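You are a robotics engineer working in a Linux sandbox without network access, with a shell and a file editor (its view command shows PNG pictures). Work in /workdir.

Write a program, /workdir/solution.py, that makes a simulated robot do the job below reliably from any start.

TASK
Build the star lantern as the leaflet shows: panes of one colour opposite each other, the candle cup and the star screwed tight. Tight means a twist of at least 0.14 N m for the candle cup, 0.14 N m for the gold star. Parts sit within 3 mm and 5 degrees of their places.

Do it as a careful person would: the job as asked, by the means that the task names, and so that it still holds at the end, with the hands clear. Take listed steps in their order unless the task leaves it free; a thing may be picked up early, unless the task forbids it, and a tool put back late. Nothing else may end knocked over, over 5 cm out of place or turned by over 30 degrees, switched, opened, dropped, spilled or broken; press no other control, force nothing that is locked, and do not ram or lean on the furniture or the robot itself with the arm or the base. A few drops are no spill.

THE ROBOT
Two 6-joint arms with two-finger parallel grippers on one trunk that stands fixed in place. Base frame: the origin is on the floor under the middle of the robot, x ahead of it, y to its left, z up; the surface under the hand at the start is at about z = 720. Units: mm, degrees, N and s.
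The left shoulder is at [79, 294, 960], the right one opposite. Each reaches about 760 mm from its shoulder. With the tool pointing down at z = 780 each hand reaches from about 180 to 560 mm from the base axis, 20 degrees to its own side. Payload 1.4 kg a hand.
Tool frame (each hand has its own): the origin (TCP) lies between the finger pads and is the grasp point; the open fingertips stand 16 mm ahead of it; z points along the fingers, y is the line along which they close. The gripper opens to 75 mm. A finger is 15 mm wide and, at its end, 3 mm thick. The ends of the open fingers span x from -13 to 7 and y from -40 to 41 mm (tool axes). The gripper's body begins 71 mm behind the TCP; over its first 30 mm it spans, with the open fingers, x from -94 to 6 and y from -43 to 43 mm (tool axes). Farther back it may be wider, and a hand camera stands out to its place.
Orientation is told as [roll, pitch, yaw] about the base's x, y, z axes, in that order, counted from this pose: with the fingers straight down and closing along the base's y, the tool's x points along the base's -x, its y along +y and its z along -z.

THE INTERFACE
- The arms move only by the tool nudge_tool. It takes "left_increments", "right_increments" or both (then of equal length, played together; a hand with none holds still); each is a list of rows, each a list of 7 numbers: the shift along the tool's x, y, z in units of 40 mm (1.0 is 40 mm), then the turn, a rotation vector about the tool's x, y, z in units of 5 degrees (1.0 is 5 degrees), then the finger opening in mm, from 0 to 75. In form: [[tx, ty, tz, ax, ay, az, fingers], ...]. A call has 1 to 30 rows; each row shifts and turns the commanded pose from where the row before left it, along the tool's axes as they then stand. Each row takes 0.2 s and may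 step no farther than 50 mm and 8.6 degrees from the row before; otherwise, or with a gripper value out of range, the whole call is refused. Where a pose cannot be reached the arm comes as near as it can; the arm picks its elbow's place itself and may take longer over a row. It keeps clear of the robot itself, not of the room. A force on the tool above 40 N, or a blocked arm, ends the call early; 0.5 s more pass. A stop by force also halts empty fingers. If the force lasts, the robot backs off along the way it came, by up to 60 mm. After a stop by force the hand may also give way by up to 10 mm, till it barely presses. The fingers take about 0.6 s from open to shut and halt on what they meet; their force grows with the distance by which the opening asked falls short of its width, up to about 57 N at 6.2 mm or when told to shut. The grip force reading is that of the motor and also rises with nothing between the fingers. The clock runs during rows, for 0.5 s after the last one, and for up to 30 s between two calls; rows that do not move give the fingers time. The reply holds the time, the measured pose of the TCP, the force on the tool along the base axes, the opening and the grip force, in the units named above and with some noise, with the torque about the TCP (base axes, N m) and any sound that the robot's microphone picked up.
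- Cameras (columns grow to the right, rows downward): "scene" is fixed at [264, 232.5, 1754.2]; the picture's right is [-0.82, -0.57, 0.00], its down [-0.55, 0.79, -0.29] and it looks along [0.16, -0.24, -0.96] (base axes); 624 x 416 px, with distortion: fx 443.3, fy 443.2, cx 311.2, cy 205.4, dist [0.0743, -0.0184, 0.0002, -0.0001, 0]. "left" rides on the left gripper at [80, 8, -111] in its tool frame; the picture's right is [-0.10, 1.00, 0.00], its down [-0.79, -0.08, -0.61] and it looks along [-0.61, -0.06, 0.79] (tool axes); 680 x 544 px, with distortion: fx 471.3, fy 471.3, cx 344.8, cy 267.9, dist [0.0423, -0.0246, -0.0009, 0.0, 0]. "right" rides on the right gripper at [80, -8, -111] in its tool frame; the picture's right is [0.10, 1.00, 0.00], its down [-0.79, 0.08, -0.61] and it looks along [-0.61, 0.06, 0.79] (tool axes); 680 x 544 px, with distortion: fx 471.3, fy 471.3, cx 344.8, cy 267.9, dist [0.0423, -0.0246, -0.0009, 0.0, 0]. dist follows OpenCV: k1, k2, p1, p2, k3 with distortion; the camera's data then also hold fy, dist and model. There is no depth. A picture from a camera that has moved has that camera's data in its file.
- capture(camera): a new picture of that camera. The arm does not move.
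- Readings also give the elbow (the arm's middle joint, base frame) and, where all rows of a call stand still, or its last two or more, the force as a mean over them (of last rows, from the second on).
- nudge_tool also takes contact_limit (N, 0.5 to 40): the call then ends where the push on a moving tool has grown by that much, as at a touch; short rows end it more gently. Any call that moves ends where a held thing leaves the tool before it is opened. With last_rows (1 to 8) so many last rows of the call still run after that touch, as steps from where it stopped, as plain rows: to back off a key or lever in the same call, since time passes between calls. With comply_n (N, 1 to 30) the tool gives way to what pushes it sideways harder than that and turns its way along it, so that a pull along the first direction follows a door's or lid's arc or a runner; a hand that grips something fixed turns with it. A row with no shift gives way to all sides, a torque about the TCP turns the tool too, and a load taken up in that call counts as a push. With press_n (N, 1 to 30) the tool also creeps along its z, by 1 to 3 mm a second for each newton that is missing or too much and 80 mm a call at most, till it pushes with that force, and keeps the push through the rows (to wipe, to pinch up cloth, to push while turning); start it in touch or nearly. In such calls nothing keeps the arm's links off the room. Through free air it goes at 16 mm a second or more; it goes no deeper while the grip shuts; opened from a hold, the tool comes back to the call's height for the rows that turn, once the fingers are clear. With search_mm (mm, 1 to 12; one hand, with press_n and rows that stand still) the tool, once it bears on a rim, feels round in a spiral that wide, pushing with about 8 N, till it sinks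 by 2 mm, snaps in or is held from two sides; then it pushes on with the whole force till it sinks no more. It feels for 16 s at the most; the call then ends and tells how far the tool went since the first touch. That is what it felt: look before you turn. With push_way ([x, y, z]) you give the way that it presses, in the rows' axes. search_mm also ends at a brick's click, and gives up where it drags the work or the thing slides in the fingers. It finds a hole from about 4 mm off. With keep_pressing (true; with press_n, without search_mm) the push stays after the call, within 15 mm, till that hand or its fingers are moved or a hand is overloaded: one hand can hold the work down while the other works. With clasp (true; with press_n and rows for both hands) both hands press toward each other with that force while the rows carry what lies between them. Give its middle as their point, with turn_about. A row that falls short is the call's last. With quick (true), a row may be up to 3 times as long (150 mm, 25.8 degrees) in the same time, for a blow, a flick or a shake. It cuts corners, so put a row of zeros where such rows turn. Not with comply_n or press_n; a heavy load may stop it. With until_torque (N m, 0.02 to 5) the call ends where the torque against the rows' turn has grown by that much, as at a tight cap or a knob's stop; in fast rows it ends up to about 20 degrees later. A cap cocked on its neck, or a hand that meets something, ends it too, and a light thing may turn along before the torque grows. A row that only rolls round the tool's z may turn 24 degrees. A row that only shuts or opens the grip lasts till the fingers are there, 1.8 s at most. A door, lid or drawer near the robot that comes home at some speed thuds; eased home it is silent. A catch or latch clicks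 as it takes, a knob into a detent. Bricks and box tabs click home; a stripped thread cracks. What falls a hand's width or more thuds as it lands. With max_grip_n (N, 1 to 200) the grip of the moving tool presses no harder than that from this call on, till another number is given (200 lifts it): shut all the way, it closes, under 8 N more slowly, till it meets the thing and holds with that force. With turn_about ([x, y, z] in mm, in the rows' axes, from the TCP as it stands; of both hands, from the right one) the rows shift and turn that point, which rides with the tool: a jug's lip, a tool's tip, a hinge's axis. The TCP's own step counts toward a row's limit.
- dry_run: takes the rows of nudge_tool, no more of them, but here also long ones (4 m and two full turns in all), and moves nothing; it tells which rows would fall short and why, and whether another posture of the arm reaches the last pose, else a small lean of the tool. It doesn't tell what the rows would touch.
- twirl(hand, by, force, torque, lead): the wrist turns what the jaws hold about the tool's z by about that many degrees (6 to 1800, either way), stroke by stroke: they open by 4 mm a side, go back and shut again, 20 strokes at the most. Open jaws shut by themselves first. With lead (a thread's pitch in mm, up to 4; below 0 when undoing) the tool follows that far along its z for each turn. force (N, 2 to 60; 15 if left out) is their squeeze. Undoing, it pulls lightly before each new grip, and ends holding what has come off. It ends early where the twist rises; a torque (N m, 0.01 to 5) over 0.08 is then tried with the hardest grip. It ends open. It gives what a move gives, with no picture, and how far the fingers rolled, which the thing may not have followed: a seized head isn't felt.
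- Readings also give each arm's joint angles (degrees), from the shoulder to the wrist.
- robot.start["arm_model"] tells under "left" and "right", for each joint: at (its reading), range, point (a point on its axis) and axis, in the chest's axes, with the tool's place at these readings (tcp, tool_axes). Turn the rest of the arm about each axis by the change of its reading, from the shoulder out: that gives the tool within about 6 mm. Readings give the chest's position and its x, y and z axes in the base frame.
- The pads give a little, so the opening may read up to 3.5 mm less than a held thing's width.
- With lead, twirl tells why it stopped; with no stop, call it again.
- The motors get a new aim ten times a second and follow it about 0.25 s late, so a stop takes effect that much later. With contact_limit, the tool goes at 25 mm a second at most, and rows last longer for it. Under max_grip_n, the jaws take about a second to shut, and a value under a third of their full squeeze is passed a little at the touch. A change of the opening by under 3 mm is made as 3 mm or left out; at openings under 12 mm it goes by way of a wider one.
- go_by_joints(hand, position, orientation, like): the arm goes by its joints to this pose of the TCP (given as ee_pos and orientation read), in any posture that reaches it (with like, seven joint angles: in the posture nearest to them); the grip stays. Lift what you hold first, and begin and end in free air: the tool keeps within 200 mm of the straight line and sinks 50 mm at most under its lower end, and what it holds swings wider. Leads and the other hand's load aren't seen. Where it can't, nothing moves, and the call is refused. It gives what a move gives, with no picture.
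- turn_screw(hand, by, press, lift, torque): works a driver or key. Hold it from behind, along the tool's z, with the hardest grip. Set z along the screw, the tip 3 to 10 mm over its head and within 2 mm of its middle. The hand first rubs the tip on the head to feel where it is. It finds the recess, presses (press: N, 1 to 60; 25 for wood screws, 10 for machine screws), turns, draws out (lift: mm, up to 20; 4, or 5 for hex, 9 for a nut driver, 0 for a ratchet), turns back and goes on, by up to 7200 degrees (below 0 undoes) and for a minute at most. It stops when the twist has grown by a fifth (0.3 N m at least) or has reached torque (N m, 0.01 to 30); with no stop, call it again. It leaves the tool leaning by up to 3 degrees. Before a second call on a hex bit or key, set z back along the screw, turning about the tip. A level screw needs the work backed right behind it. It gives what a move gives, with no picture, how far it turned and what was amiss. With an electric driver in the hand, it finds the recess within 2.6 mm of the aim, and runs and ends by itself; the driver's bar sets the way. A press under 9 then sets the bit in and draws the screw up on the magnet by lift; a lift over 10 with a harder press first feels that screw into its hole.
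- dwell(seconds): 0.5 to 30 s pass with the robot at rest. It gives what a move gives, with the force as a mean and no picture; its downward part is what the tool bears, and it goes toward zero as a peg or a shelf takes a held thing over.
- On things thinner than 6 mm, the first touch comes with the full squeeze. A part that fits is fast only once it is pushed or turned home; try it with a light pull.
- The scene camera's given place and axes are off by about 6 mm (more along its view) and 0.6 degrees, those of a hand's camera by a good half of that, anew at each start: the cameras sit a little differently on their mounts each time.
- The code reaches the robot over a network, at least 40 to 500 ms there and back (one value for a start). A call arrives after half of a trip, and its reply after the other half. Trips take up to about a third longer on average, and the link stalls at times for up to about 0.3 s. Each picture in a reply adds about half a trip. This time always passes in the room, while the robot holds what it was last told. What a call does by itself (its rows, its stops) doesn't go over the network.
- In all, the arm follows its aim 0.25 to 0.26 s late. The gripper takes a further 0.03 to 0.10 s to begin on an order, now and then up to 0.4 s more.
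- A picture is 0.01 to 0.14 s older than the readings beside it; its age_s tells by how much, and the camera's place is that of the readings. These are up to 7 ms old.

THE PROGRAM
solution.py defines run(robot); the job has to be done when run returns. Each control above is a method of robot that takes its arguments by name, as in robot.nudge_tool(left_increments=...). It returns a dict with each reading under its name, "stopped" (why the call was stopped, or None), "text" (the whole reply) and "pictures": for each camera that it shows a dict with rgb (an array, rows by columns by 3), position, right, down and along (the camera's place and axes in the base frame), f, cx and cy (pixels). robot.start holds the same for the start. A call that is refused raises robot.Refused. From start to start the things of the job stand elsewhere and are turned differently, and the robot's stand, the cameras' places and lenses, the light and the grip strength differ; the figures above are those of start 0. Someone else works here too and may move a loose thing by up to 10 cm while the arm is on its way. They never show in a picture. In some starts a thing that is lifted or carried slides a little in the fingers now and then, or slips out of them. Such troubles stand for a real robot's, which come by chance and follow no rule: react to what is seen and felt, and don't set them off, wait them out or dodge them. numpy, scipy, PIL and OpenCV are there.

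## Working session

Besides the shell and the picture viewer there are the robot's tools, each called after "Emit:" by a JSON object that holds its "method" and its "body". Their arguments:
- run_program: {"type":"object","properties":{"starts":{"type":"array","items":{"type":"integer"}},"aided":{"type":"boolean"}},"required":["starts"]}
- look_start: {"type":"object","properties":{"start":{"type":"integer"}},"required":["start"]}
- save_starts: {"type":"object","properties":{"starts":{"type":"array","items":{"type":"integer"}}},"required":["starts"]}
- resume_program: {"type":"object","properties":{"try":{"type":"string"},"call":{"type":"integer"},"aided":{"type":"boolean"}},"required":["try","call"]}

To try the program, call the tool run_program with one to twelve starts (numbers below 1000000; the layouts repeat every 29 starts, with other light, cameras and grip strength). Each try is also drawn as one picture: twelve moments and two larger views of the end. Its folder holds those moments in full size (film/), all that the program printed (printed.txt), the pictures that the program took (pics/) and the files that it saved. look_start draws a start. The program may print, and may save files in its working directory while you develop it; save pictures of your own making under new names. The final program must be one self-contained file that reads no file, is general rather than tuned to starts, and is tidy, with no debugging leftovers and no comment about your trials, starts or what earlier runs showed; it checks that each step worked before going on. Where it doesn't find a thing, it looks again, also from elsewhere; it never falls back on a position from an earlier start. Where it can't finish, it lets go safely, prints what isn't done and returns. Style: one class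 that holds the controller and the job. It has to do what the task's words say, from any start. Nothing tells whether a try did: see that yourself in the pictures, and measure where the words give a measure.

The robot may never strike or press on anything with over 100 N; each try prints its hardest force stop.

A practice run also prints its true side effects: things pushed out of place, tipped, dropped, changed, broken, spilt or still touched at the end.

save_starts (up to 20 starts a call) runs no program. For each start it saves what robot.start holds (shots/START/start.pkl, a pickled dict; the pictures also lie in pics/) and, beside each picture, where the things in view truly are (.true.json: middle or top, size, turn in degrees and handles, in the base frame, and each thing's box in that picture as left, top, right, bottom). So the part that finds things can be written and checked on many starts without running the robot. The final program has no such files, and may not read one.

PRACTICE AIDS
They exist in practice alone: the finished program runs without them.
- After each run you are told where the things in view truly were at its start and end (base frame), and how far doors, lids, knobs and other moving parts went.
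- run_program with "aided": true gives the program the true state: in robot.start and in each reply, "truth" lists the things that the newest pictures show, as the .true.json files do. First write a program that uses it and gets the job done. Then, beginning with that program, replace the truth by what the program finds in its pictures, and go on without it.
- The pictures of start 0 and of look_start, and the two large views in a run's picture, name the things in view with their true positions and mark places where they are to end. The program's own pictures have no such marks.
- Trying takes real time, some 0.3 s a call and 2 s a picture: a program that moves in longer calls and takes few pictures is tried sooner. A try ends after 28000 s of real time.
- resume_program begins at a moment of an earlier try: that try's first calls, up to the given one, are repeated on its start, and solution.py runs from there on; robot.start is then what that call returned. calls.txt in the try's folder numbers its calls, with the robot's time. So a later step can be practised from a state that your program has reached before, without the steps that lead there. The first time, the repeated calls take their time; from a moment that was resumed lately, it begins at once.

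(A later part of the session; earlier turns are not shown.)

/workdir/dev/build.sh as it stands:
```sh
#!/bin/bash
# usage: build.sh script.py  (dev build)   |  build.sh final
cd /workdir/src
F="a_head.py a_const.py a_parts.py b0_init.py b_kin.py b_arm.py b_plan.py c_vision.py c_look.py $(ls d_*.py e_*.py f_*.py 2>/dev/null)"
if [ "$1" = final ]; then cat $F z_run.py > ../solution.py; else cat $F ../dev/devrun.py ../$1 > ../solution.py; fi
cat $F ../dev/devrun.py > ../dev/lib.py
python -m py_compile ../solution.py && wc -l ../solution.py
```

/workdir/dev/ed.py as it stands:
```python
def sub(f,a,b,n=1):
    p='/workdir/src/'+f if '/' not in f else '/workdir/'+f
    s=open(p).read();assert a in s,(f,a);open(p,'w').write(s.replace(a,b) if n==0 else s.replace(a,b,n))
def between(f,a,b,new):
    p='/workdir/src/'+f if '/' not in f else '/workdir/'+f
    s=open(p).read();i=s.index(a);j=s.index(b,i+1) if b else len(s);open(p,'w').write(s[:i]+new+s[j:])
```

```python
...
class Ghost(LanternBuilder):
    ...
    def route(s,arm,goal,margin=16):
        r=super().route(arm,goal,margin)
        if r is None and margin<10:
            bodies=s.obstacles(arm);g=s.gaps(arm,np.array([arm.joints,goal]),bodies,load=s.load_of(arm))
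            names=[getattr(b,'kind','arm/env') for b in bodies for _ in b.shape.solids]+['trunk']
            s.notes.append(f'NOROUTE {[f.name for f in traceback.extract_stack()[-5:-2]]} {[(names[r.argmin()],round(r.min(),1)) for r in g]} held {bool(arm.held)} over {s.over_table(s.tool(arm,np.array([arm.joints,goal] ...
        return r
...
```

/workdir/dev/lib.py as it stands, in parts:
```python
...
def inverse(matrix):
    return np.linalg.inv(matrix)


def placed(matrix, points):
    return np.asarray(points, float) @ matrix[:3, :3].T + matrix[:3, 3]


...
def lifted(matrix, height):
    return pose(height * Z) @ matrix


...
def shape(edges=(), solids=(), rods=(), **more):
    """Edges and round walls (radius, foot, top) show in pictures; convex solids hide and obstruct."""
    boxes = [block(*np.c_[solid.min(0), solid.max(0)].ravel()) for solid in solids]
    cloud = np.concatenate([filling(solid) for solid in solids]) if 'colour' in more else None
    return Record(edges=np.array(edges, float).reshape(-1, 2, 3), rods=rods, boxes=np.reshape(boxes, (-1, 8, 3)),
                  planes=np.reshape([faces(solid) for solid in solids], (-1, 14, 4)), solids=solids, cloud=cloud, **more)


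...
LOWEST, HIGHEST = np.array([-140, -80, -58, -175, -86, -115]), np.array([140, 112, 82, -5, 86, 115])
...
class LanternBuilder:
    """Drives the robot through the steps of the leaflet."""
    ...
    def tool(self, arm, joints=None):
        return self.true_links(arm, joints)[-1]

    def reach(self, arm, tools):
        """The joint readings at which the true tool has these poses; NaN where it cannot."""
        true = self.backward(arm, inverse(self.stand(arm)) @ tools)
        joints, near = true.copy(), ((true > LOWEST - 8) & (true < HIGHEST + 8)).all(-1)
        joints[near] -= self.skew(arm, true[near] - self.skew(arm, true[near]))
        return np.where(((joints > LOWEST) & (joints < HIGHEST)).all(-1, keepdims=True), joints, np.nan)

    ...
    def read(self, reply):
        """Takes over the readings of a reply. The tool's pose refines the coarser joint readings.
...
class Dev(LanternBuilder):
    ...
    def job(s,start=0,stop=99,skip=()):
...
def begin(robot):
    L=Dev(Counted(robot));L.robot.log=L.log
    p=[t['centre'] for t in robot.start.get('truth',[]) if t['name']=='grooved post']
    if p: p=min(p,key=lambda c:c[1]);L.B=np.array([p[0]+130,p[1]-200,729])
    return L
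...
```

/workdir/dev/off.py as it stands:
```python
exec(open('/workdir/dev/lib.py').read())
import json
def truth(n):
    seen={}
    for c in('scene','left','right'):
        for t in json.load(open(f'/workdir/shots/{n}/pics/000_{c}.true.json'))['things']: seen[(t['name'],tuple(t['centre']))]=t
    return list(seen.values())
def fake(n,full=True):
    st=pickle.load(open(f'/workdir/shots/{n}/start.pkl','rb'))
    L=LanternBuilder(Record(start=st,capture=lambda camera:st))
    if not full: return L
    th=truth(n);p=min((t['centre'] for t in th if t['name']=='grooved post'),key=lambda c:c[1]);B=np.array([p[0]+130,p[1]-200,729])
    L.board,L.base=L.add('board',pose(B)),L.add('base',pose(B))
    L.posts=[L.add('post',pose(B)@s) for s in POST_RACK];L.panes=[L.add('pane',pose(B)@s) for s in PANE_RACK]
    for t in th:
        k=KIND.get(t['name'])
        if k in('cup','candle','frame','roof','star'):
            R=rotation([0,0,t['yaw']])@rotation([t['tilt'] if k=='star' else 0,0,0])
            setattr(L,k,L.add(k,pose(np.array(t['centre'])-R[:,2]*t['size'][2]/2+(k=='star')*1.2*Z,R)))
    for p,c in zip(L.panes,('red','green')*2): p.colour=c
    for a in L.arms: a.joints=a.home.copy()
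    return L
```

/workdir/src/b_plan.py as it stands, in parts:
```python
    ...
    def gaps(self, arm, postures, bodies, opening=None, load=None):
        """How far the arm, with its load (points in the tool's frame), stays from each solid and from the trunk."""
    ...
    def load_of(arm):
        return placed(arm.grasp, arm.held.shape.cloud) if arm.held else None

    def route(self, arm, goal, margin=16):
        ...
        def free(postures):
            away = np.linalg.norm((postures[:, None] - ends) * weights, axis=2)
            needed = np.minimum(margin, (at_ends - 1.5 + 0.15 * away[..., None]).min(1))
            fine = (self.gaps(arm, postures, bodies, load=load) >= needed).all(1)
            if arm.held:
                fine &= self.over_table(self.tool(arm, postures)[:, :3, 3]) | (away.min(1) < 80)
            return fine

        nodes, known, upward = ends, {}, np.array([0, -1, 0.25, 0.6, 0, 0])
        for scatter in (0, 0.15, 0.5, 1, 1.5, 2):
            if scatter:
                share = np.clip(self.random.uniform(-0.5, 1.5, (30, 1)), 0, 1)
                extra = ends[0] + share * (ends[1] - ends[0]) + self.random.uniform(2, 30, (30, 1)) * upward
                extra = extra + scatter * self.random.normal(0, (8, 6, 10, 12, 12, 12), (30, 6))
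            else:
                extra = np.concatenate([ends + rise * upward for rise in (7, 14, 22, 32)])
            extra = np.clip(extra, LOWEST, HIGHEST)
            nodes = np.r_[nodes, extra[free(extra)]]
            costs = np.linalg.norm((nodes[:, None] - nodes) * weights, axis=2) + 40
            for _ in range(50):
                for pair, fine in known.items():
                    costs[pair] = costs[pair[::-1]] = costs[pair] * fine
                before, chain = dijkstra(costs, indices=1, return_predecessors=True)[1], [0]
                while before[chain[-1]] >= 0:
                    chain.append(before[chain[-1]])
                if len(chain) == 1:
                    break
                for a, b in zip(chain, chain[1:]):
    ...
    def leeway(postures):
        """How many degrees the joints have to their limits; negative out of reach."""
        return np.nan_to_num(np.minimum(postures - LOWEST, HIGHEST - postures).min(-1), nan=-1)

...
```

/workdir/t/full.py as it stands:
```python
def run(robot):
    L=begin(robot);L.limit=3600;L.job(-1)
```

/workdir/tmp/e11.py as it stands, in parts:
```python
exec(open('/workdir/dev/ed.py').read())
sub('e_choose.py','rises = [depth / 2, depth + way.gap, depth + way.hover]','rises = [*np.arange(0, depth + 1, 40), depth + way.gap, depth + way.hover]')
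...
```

```bash
cd /workdir; cat dev/ghost.py; cat dev/devrun.py
```

```text
# kinematic dry run of the whole job with perfect vision: ghost.py start[:seed] ...
exec(open('/workdir/dev/off.py').read())
import sys,traceback
class Ghost(LanternBuilder):
    def anchor(s,arm): arm.aimed=arm.joints
    def play(s,arm,aims,**k):
        arm.width=arm.opening if arm.opening else s.wid
        s.reply={arm.name+'_wrist_torque':[0,0,s.tw],arm.name+'_wrist_force':0};return True
    def follow(s,arm,path,*a,**k):
        path=np.array(path);fine=np.concatenate([np.linspace(a,b,3) for a,b in zip(path,path[1:])])
        who=[f.name for f in traceback.extract_stack()[-4:-1]]
        bodies=s.obstacles(arm,[s.cur] if s.cur is not None else []);g=s.gaps(arm,fine,bodies)
        names=[getattr(b,'kind','arm/env') for b in bodies for _ in b.shape.solids]+['trunk']
        if g.min()<-0.5: s.notes.append(f'TOUCH {s.step} {arm.name[0]} {names[g.min(0).argmin()]} {g.min():.1f} at {g.min(1).argmin()}/{len(g)} {"/".join(who)}')
        arm.joints=arm.aimed=path[-1];s.carry_along(arm);s.moves+=1
        if 'stroke' in who and k.get('learn',True): s.turned+=1;s.tw=max(s.turned-20,0)*0.3;s.reply[arm.name+'_wrist_torque'][2]=s.tw
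        return True
    def route(s,arm,goal,margin=16):
        r=super().route(arm,goal,margin)
        if r is None and margin<10:
            bodies=s.obstacles(arm);g=s.gaps(arm,np.array([arm.joints,goal]),bodies,load=s.load_of(arm))
            names=[getattr(b,'kind','arm/env') for b in bodies for _ in b.shape.solids]+['trunk']
            s.notes.append(f'NOROUTE {[f.name for f in traceback.extract_stack()[-5:-2]]} {[(names[r.argmin()],round(r.min(),1)) for r in g]} held {bool(arm.held)} over {s.over_table(s.tool(arm,np.array([arm.joints,goal]))[:,:3,3])} q {arm.joints.round()} {goal.round()}')
        return r
    def trim(s,arm,goal,*a): arm.joints=goal;s.carry_along(arm);return True
    def swing_in(s,arm,level,sink): s.slide(arm,lifted(s.tool(arm),level-sink-1-arm.held.pose[2,3]));return True
    def look(s,arm,unsure=()):
        v=Record(pose=s.tool(arm)@arm.mount,sure=True,fair=True,**arm.lens);s.screen(arm,v);return v
    def measure(s,views,part,loose=()):
        part.pose=part.guess
        for b in [part,*loose]: b.score,b.marks,b.hits,b.doubt=0.8,100,80,spread(0.1,0.1)
    def see_grasp(s,arm): s.carry_along(arm)
    def take(s,arm,part,grip): s.wid=HANDLING[part.kind].width;s.cur=part;s.notes.append(arm.name[0]);super().take(arm,part,grip)
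    def screw(s,part,sup): s.turned=0;s.tw=0;s.cur=part;s.wid=HANDLING[part.kind].width;super().screw(part,sup)
    def gap_under(s,part,sup): return 1
    def report(s,w): s.notes.append(f'[{s.step}: {w}]')
    def watch(s,arm,*a,**k):
        r=super().watch(arm,*a,**k)
        if not r: s.notes.append(f'NOWATCH {s.step}')
        return r
for a in sys.argv[1:]:
    n,seed=(list(map(int,a.split(':')))+[0])[:2];t=time.process_time()
    L=fake(n);L.__class__=Ghost;L.notes=[];L.moves=0;L.tw=0;L.cur=None;L.random=np.random.default_rng(seed);rg=np.random.default_rng(seed+n)
    L.robot.Refused=EOFError
    for arm in L.arms:
        arm.errors=rg.normal(size=30)*ARM_DOUBT*0.7*(seed>0)*(np.arange(30)<24);arm.doubt=arm.doubt/25;arm.aimed=arm.joints
    for k,(name,step) in enumerate(L.steps()[1:]):
        L.step=k
        try:
            if not L.persist(step): L.notes.append('FAILED '+name);break
        except Exception: L.notes.append(traceback.format_exc()[-700:]);break
    out=[]
    for x in L.notes:
        if not out or out[-1]!=x or len(x)==1: out.append(x)
    print(a,'%.0fs'%(time.process_time()-t),L.moves,' '.join(out),flush=True)


exec(open('/workdir/dev/dv.py').read())
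KIND={'short candle':'candle','grooved post':'post','red pane':'pane','green pane':'pane','top frame':'frame','tin roof':'roof','candle cup':'cup','gold star':'star','lantern base':'base'}
class Counted:
    def __init__(s,robot,n=0): s.r=robot;s.n=n;s.start=robot.start;s.Refused=robot.Refused;s.truth={};s.log=None
    def __getattr__(s,k):
        f=getattr(s.r,k)
        def g(**kw):
            try: r=f(**kw)
            except s.Refused as e:
                if s.log: s.log('REFUSED',k,str(e)[:300])
                raise
            s.n+=1
            if isinstance(r,dict):
                if r.get('stopped') and s.log: s.log('STOP',k,r['stopped'])
                if 'truth' in r: s.last_truth=r['truth']
                t=r.get('text','')
                if s.log and r.get('sound'): s.log('SOUND',r.get('sound'))
            return r
        return g
class Dev(LanternBuilder):
    loud=1
    def log(s,*a):
        if s.loud:
          with open('log.txt','a') as f: print(f'[{s.robot.n} {s.reply.get("time",0):.0f}s]',*[np.round(x,2) if isinstance(x,(float,np.floating,np.ndarray)) else x for x in a],file=f)
    def say(s,*a):
        s.log(*a);print(*[np.round(x,2) if isinstance(x,(float,np.floating,np.ndarray)) else x for x in a])
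    def follow(s,arm,path,*a,**k):
        r=super().follow(arm,path,*a,**k);d=arm.joints-np.array(path)[-1]
        if r and (np.abs(d)>2).any(): s.log('SHORT',arm.name,d,'goal',np.array(path)[-1],s.reply['text'].split('\n')[0][:250])
        return r
    def play(s,arm,aims,**k):
        if s.reply.get('time',0)>getattr(s,'limit',1e9): raise TimeoutError('time limit')
        a0,q0,n=arm.aimed,arm.joints,s.robot.n;r=super().play(arm,aims,**k)
        if not getattr(s,'offline',0):
            with open('plays.pkl','ab') as f: pickle.dump(dict(n=n,arm=arm.name,a0=a0,q0=q0,aims=np.array(aims),q1=arm.joints,raw=s.reply[arm.name+'_joint angles'],ok=r,held=arm.held and arm.held.kind,tag=getattr(s,'tag',None),F=s.reply[arm.name+'_wrist_force'],T=s.reply[arm.name+'_wrist_torque'],w=arm.width,t=s.reply['time'],text=s.reply['text'].split('\ntime')[0][:300] if not s.reply['text'].startswith('time') else '',rest=s.resting(arm,q0)-q0,kick=arm.kick.copy()),f)
        return r
    def note(s,*a): s.log('NOTE',*a)
    def report(s,w): s.log('REPORT',w);print(s.robot.n,w)
    def plan(s,parts,seat):
        t=time.process_time();P=super().plan(parts,seat);z=P.grip[:3,2]
        s.log('PLAN',P.part.kind,P.arm.name,P.score,'grip',P.grip[:3,3],'tilt %.0f'%np.degrees(np.arccos(-z[2])),'via' if P.place is not None else 'berth h%.0f lean%.0f'%(P.berth[2,3],np.degrees(np.arccos(P.berth[2,2]))),'cpu %.0f'%(time.process_time()-t));return P
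    def plan_ahead(s,part):
        t=time.process_time();P=super().plan_ahead(part);s.log('AHEAD',P and (P.arm.name,round(P.score,1),(P.place-s.base.pose)[:2,3].round()),'cpu %.0f'%(time.process_time()-t));return P
    def find(s,view,part,near=None):
        r=super().find(view,part,near);s.log('  find',part.kind,view.name,r,getattr(part,'merit',0),'true',s.true(part));return r
    def line_up(s,arm,mouth,enough):
        d=difference(arm.held.pose,mouth);r=super().line_up(arm,mouth,enough);s.mouth=mouth;s.log('  line',r,d);return r
    def swing_in(s,arm,level,sink):
        n=s.robot.n;r=super().swing_in(arm,level,sink);s.off(arm,s.mouth,f'SWUNG{s.robot.n-n} {r}');return r
    def observe(s,arm,supports,before=None):
        v=super().observe(arm,supports,before)
        if getattr(s,'mouth',None) is not None: s.log('   obs',difference(arm.held.pose,s.mouth),'base',difference(s.base.pose,s.board.pose)[[0,1,5]],*[difference(b.pose,s.base.pose@b.seat)[3:] for b in supports or []])
        return v
    def slide(s,arm,goal,*a,**k):
        r=super().slide(arm,goal,*a,**k)
        if getattr(s,'film',0):
            s.log('  slid',difference(s.tool(arm),goal),'F',np.array(s.reply[arm.name+'_wrist_force']),'w',arm.width);s.look(s.other(arm))
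        return r
    def tip_up(s,arm):
        s.film=0
        try: super().tip_up(arm)
        finally: s.film=0
    def let_go(s,arm):
        if getattr(s,'mouth',None) is not None: s.off(arm,s.mouth,'LETGO')
        s.mouth=None;super().let_go(arm)
    def check_seat(s,part,seat,supports):
        try: super().check_seat(part,seat,supports)
        finally: s.log('SEAT',part.kind,part.score,None if part.pose is None else difference(part.pose,s.base.pose@seat))
    def take(s,arm,part,grip):
        super().take(arm,part,grip);s.log('TOOK',part.kind,arm.width,s.reply[arm.name+'_grip_force'])
        if getattr(s,'weigh',0) and part.kind in ('frame','roof','pane'):
            s.slide(arm,lifted(s.tool(arm),25));s.anchor(arm);q=arm.joints;a=s.resting(arm,q);b=s.band(arm,q)*(0,0,0,1,0,0);e=[]
            for w in (1,-1):
                s.play(arm,[*np.linspace(arm.aimed,a+w*2.2*b,8)[1:],a+w*2.2*b]);e.append((arm.aimed-a-(arm.joints-q))[3])
            s.relax(arm);per=s.lean(arm,q,Z,placed(part.pose,part.shape.middle*Z))[3];s.log('WEIGH',part.kind,HANDLING[part.kind].weight+np.mean(e)/per,'per',per,'half',(e[0]-e[1])/2,b[3])
    def job(s,start=0,stop=99,skip=()):
        for k,(name,step) in enumerate(s.steps(),-1):
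            if start<=k<stop and k not in skip:
                if k>=0: s.check(f'step{k}')
                s.log('STEP',k,name,'cpu %.0f'%time.process_time(),'MB',__import__('resource').getrusage(0).ru_maxrss//1024)
                try:
                    if not s.persist(step): s.say('FAILED',k,name);return
                except Exception as e:
                    import traceback;s.log('CRASH',traceback.format_exc()[-1200:]);s.say('CRASH',k,repr(e)[:80]);return
        s.check(f'step{min(stop,k+1)}');s.say('done',s.robot.n,'calls',s.reply['time'],'s cpu %.0f'%time.process_time())
    def keep(s,view,bodies=None):
        os.makedirs('v',exist_ok=True)
        bodies=s.known() if bodies is None else bodies
        pts=[s.project(view,placed(b.pose,m[0])) for b,m in zip(bodies,s.outlines(view,bodies,[],3))]
        pickle.dump((view.shot,view.name,np.concatenate(pts).astype(np.float32),s.project(view,np.array(getattr(s,'focus',None) if getattr(s,'focus',None) is not None else s.base.pose[:3,3]))),open(f'v/{view.n:04d}.pkl','wb'))
    def snap(s,name):
        s.check(f'{s.robot.n:04d}',True);v=super().snap(name);v.n=s.robot.n;v.shot=s.robot.shots=vars(s.robot).get('shots',-1)+1;return v
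    def look(s,arm,unsure=()):
        t=time.process_time();p=s.tool(arm)@arm.mount;v=super().look(arm,unsure)
        s.log('look',arm.name,'sure' if v.sure else 'fair' if v.fair else 'UNSURE',v.score,v.marks,'chg',difference(v.pose,p),'cpu %.1f'%(time.process_time()-t));s.keep(v);return v
    def measure(s,views,b,loose=()):
        p=b.guess;super().measure(views,b,loose);s.focus=placed(b.pose,b.shape.middle*Z)
        s.log('  measure',b.kind,b.score,b.marks,'chg',difference(b.pose,p),'vague',s.vagueness(b),'true',s.true(b))
        for v in views: s.keep(v)
    def see_grasp(s,arm):
        p=arm.grasp;v=super().see_grasp(arm);b=arm.held;s.focus=s.tool(arm)[:3,3];s.log('  grasp',b.score,b.marks,'chg',difference(arm.grasp,p),'w',arm.width);s.keep(v,[b]);return v
    def trim(s,arm,goal,point,weights,tries=10):
        n=s.robot.n;j=s.jacobian(arm,goal,point);m=j@(goal-arm.joints);s.tag='trim';r=super().trim(arm,goal,point,weights,tries);s.tag=None
        s.log('  trim',r,s.robot.n-n,m,'->',j@(goal-arm.joints));return r
    def off(s,arm,seat,tag=''):
        s.log('  off',tag,difference(arm.held.pose,seat),'F',np.array(s.reply[arm.name+'_wrist_force']),'aim-q',arm.aimed-s.resting(arm,arm.joints),'w',arm.width)
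    def true(s,part):
        """truth of the nearest thing of that kind in the newest picture: centre relative to the base, tilt, yaw"""
        th=getattr(s.robot,'last_truth',None) if 'last_truth' in vars(s.robot) else None
        if not th or part.pose is None: return None
        if isinstance(th,dict): th=th.get('things',th)
        c=[t for t in th if KIND.get(t['name'])==part.kind]
        if not c or getattr(s,'B',None) is None: return None
        mine=pose(s.B)@inverse(s.board.pose)@part.pose
        t=min(c,key=lambda t:np.linalg.norm(np.array(t['centre'])-mine[:3,3]-part.shape.middle*mine[:3,2]))
        return str(np.round(np.array(t['centre'])-placed(mine,(0,0,t['size'][2]/2)),1))+f" t{t.get('tilt')} y{t.get('yaw')}"
    def check(s,name,quiet=False):
        if getattr(s,'offline',0): return
        os.makedirs('ck',exist_ok=True)
        st={k:v for k,v in vars(s).items() if k!='robot'};st['reply']={k:v for k,v in s.reply.items() if k!='pictures'};st['n']=s.robot.n;st['shots']=vars(s.robot).get('shots',-1)+1
        class P(pickle.Pickler):
            def persistent_id(p,o):
                for k,v in SHAPES.items():
                    if o is v: return k
        with open(f'ck/{name}.pkl','wb') as f: P(f).dump(st)
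        if not quiet: s.log('CHECKPOINT',name,s.robot.n)
def restore(robot,path):
    class U(pickle.Unpickler):
        def persistent_load(p,k): return SHAPES[k]
    st=U(open(path,'rb')).load();L=Dev.__new__(Dev);L.robot=Counted(robot,st.pop('n'));vars(L).update(st);L.unrest=0;[vars(a).setdefault(k,v) for a in L.arms for k,v in dict(adrift=False,bias=np.zeros(6),motors=a.joints).items()];[vars(a).update(wear=np.ones(6),kick=np.tile([1.4,1.15,1.15,1.1,1.2,1.15],(2,1))) for a in L.arms if not hasattr(a,'wear')];L.robot.log=L.log;return L
def begin(robot):
    L=Dev(Counted(robot));L.robot.log=L.log
    p=[t['centre'] for t in robot.start.get('truth',[]) if t['name']=='grooved post']
    if p: p=min(p,key=lambda c:c[1]);L.B=np.array([p[0]+130,p[1]-200,729])
    return L
def pics_of(run):
    import glob
    return [f for f in sorted(glob.glob(run+'/pics/*.png'),key=lambda f:int(os.path.basename(f).split('_')[0])) if not os.path.basename(f).startswith('000_')]
def replay(run,n):
    """the state just before the capture that is call n, with a robot that hands out the run's pictures from there on"""
    import json
    files=pics_of(run)
    def capture(camera):
        f=files[L.shots];L.shots+=1;d=json.load(open(f[:-3]+'json'));assert camera in f,(camera,f)
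        return {'pictures':{camera:{**d,'rgb':cv2.imread(f)[...,::-1]}}}
    L=restore(Record(start=None,Refused=KeyError,capture=capture),f'{run}/ck/{n-1:04d}.pkl');L.offline=1
    L.log=lambda *a:print(*[np.round(x,2) if isinstance(x,(float,np.floating,np.ndarray)) else x for x in a]);L.keep=lambda *a,**k:0
    return L

def plays(run):
    out=[]
    with open(run+'/plays.pkl','rb') as f:
        while True:
            try: out.append(pickle.load(f))
            except EOFError: return out
```

```bash
cd /workdir; dev/build.sh t/full.py; cat > tmp/r1.py <<'E'
import sys
src=open('/workdir/dev/ghost.py').read()
src=src.replace("        return r\n    def trim","""        if r is None and margin<10 and arm.held:
            ends=np.array([arm.joints,goal]);line=np.linspace(*ends,12);up=np.array([0,-1,0.25,0.6,0,0])
            for rise in (0,14,32):
                q=np.clip(line+rise*up,LOWEST,HIGHEST);g=s.gaps(arm,q,bodies,load=s.load_of(arm));t=s.tool(arm,q)[:,:3,3]
                print(rise,[(names[x.argmin()][:4],round(x.min())) for x in g]);print(placed(inverse(s.board.pose),t).round().tolist())
            s.over_table=lambda p:np.ones(p.shape[:-1],bool)
            print(LanternBuilder.route(s,arm,goal));sys.exit()
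        return r
    def trim""")
exec(src)
E
python tmp/r1.py 1:1
```

```text
2161 ../solution.py
0 [('boar', 30), ('boar', 12), ('post', -10), ('arm/', -15), ('arm/', -28), ('arm/', -36), ('arm/', -37), ('arm/', -32), ('arm/', -20), ('arm/', -2), ('boar', 7), ('base', 23)]
[[-195.0, 347.0, 51.0], [-171.0, 338.0, 42.0], [-145.0, 327.0, 36.0], [-116.0, 312.0, 33.0], [-87.0, 293.0, 34.0], [-58.0, 270.0, 40.0], [-30.0, 242.0, 50.0], [-5.0, 210.0, 64.0], [16.0, 174.0, 82.0], [31.0, 134.0, 104.0], [41.0, 93.0, 129.0], [43.0, 50.0, 156.0]]
14 [('boar', 30), ('post', 28), ('post', 1), ('post', -9), ('post', -7), ('post', -4), ('post', 19), ('boar', 30), ('boar', 30), ('boar', 30), ('boar', 30), ('boar', 30)]
[[-210.0, 342.0, 125.0], [-187.0, 334.0, 119.0], [-161.0, 324.0, 116.0], [-134.0, 310.0, 116.0], [-106.0, 293.0, 120.0], [-77.0, 272.0, 128.0], [-51.0, 246.0, 141.0], [-27.0, 215.0, 157.0], [-7.0, 182.0, 178.0], [8.0, 145.0, 202.0], [16.0, 106.0, 228.0], [18.0, 66.0, 257.0]]
32 [('boar', 30), ('boar', 30), ('boar', 30), ('boar', 30), ('boar', 30), ('post', 15), ('post', 1), ('post', 9), ('boar', 30), ('boar', 30), ('boar', 30), ('boar', 30)]
[[-249.0, 327.0, 207.0], [-229.0, 323.0, 204.0], [-205.0, 316.0, 205.0], [-180.0, 306.0, 208.0], [-154.0, 292.0, 216.0], [-128.0, 275.0, 227.0], [-103.0, 254.0, 243.0], [-80.0, 228.0, 262.0], [-62.0, 200.0, 285.0], [-48.0, 168.0, 311.0], [-40.0, 135.0, 340.0], [-38.0, 101.0, 371.0]]
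None
```

```bash
cd /workdir; python - <<'E'
exec(open('/workdir/dev/ed.py').read())
between('b_plan.py',"        nodes, known, upward = ends, {}, np.array([0, -1, 0.25, 0.6, 0, 0])","            costs = np.linalg.norm((nodes[:, None] - nodes) * weights, axis=2) + 40",
"""        nodes, known, upward = ends, {}, np.array([0, -1, 0.25, 0.6, 0, 0])
        risen = self.reach(arm, np.concatenate([lifted(self.tool(arm, ends), height) for height in (40, 90, 150, 220)]))
        for scatter in (0, 0.15, 0.5, 1, 1, 1.5, 2):
            if scatter:
                first, second = (self.random.choice(nodes[:20], 30) for _ in range(2))
                extra = first + self.random.random((30, 1)) * (second - first) + self.random.uniform(0, 20, (30, 1)) * upward
                extra = extra + scatter * self.random.normal(0, (8, 6, 10, 12, 12, 12), (30, 6))
            else:
                extra = np.concatenate([ends + rise * upward for rise in (7, 14, 22, 32)] + [risen[self.leeway(risen) > 0]])
            extra = np.clip(extra, LOWEST, HIGHEST)
            nodes = np.r_[nodes, extra[free(extra)]]
""")
sub('b_plan.py',"for _ in range(50):","for _ in range(70):")
E
sed -n 52,100p src/b_plan.py; dev/build.sh t/full.py; python dev/ghost.py 1:1 23:1
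```

```text
    def clearance(self, arm, postures, bodies, opening=None, load=None):
        return self.gaps(arm, postures, bodies, opening, load).min(1)

    @staticmethod
    def load_of(arm):
        return placed(arm.grasp, arm.held.shape.cloud) if arm.held else None

    def route(self, arm, goal, margin=16):
        """A joint path to a posture that keeps clear of everything, or None."""
        bodies, load = self.obstacles(arm), self.load_of(arm)
        ends = np.array([arm.joints, goal])
        at_ends, weights = self.gaps(arm, ends, bodies, load=load), np.array([9, 9, 7, 4, 3, 2])
        if at_ends[1].min() < -2:
            return None
        at_ends = np.minimum(at_ends, at_ends.min(1, keepdims=True).clip(7))

        def free(postures):
            away = np.linalg.norm((postures[:, None] - ends) * weights, axis=2)
            needed = np.minimum(margin, (at_ends - 1.5 + 0.15 * away[..., None]).min(1))
            fine = (self.gaps(arm, postures, bodies, load=load) >= needed).all(1)
            if arm.held:
                fine &= self.over_table(self.tool(arm, postures)[:, :3, 3]) | (away.min(1) < 80)
            return fine

        nodes, known, upward = ends, {}, np.array([0, -1, 0.25, 0.6, 0, 0])
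        risen = self.reach(arm, np.concatenate([lifted(self.tool(arm, ends), height) for height in (40, 90, 150, 220)]))
        for scatter in (0, 0.15, 0.5, 1, 1, 1.5, 2):
            if scatter:
                first, second = (self.random.choice(nodes[:20], 30) for _ in range(2))
                extra = first + self.random.random((30, 1)) * (second - first) + self.random.uniform(0, 20, (30, 1)) * upward
                extra = extra + scatter * self.random.normal(0, (8, 6, 10, 12, 12, 12), (30, 6))
            else:
                extra = np.concatenate([ends + rise * upward for rise in (7, 14, 22, 32)] + [risen[self.leeway(risen) > 0]])
            extra = np.clip(extra, LOWEST, HIGHEST)
            nodes = np.r_[nodes, extra[free(extra)]]
            costs = np.linalg.norm((nodes[:, None] - nodes) * weights, axis=2) + 40
            for _ in range(70):
                for pair, fine in known.items():
                    costs[pair] = costs[pair[::-1]] = costs[pair] * fine
                before, chain = dijkstra(costs, indices=1, return_predecessors=True)[1], [0]
                while before[chain[-1]] >= 0:
                    chain.append(before[chain[-1]])
                if len(chain) == 1:
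                    break
                for a, b in zip(chain, chain[1:]):
                    if (a, b) not in known:
                        known[a, b] = free(np.linspace(nodes[a], nodes[b], int(costs[a, b] / 18) + 1)).all()
                    if not known[a, b]:
                        break
2162 ../solution.py
1:1 36s 243 r r r r l l l l l r r r r l l r r
23:1 21s 215 l r r r r l l r r r r l r r
```

```bash
cd /workdir; cat > t/full.py <<'E'
def run(robot):
    L=begin(robot);L.limit=4000;L.job(-1)
E
dev/build.sh t/full.py; rm -rf tmp/src_032; cp -r src tmp/src_032; df -h /workdir | tail -1; du -sh runs
```

```text
2162 ../solution.py
/dev/vda        252G  3.8G   78G   5% /
2.1G	runs
```

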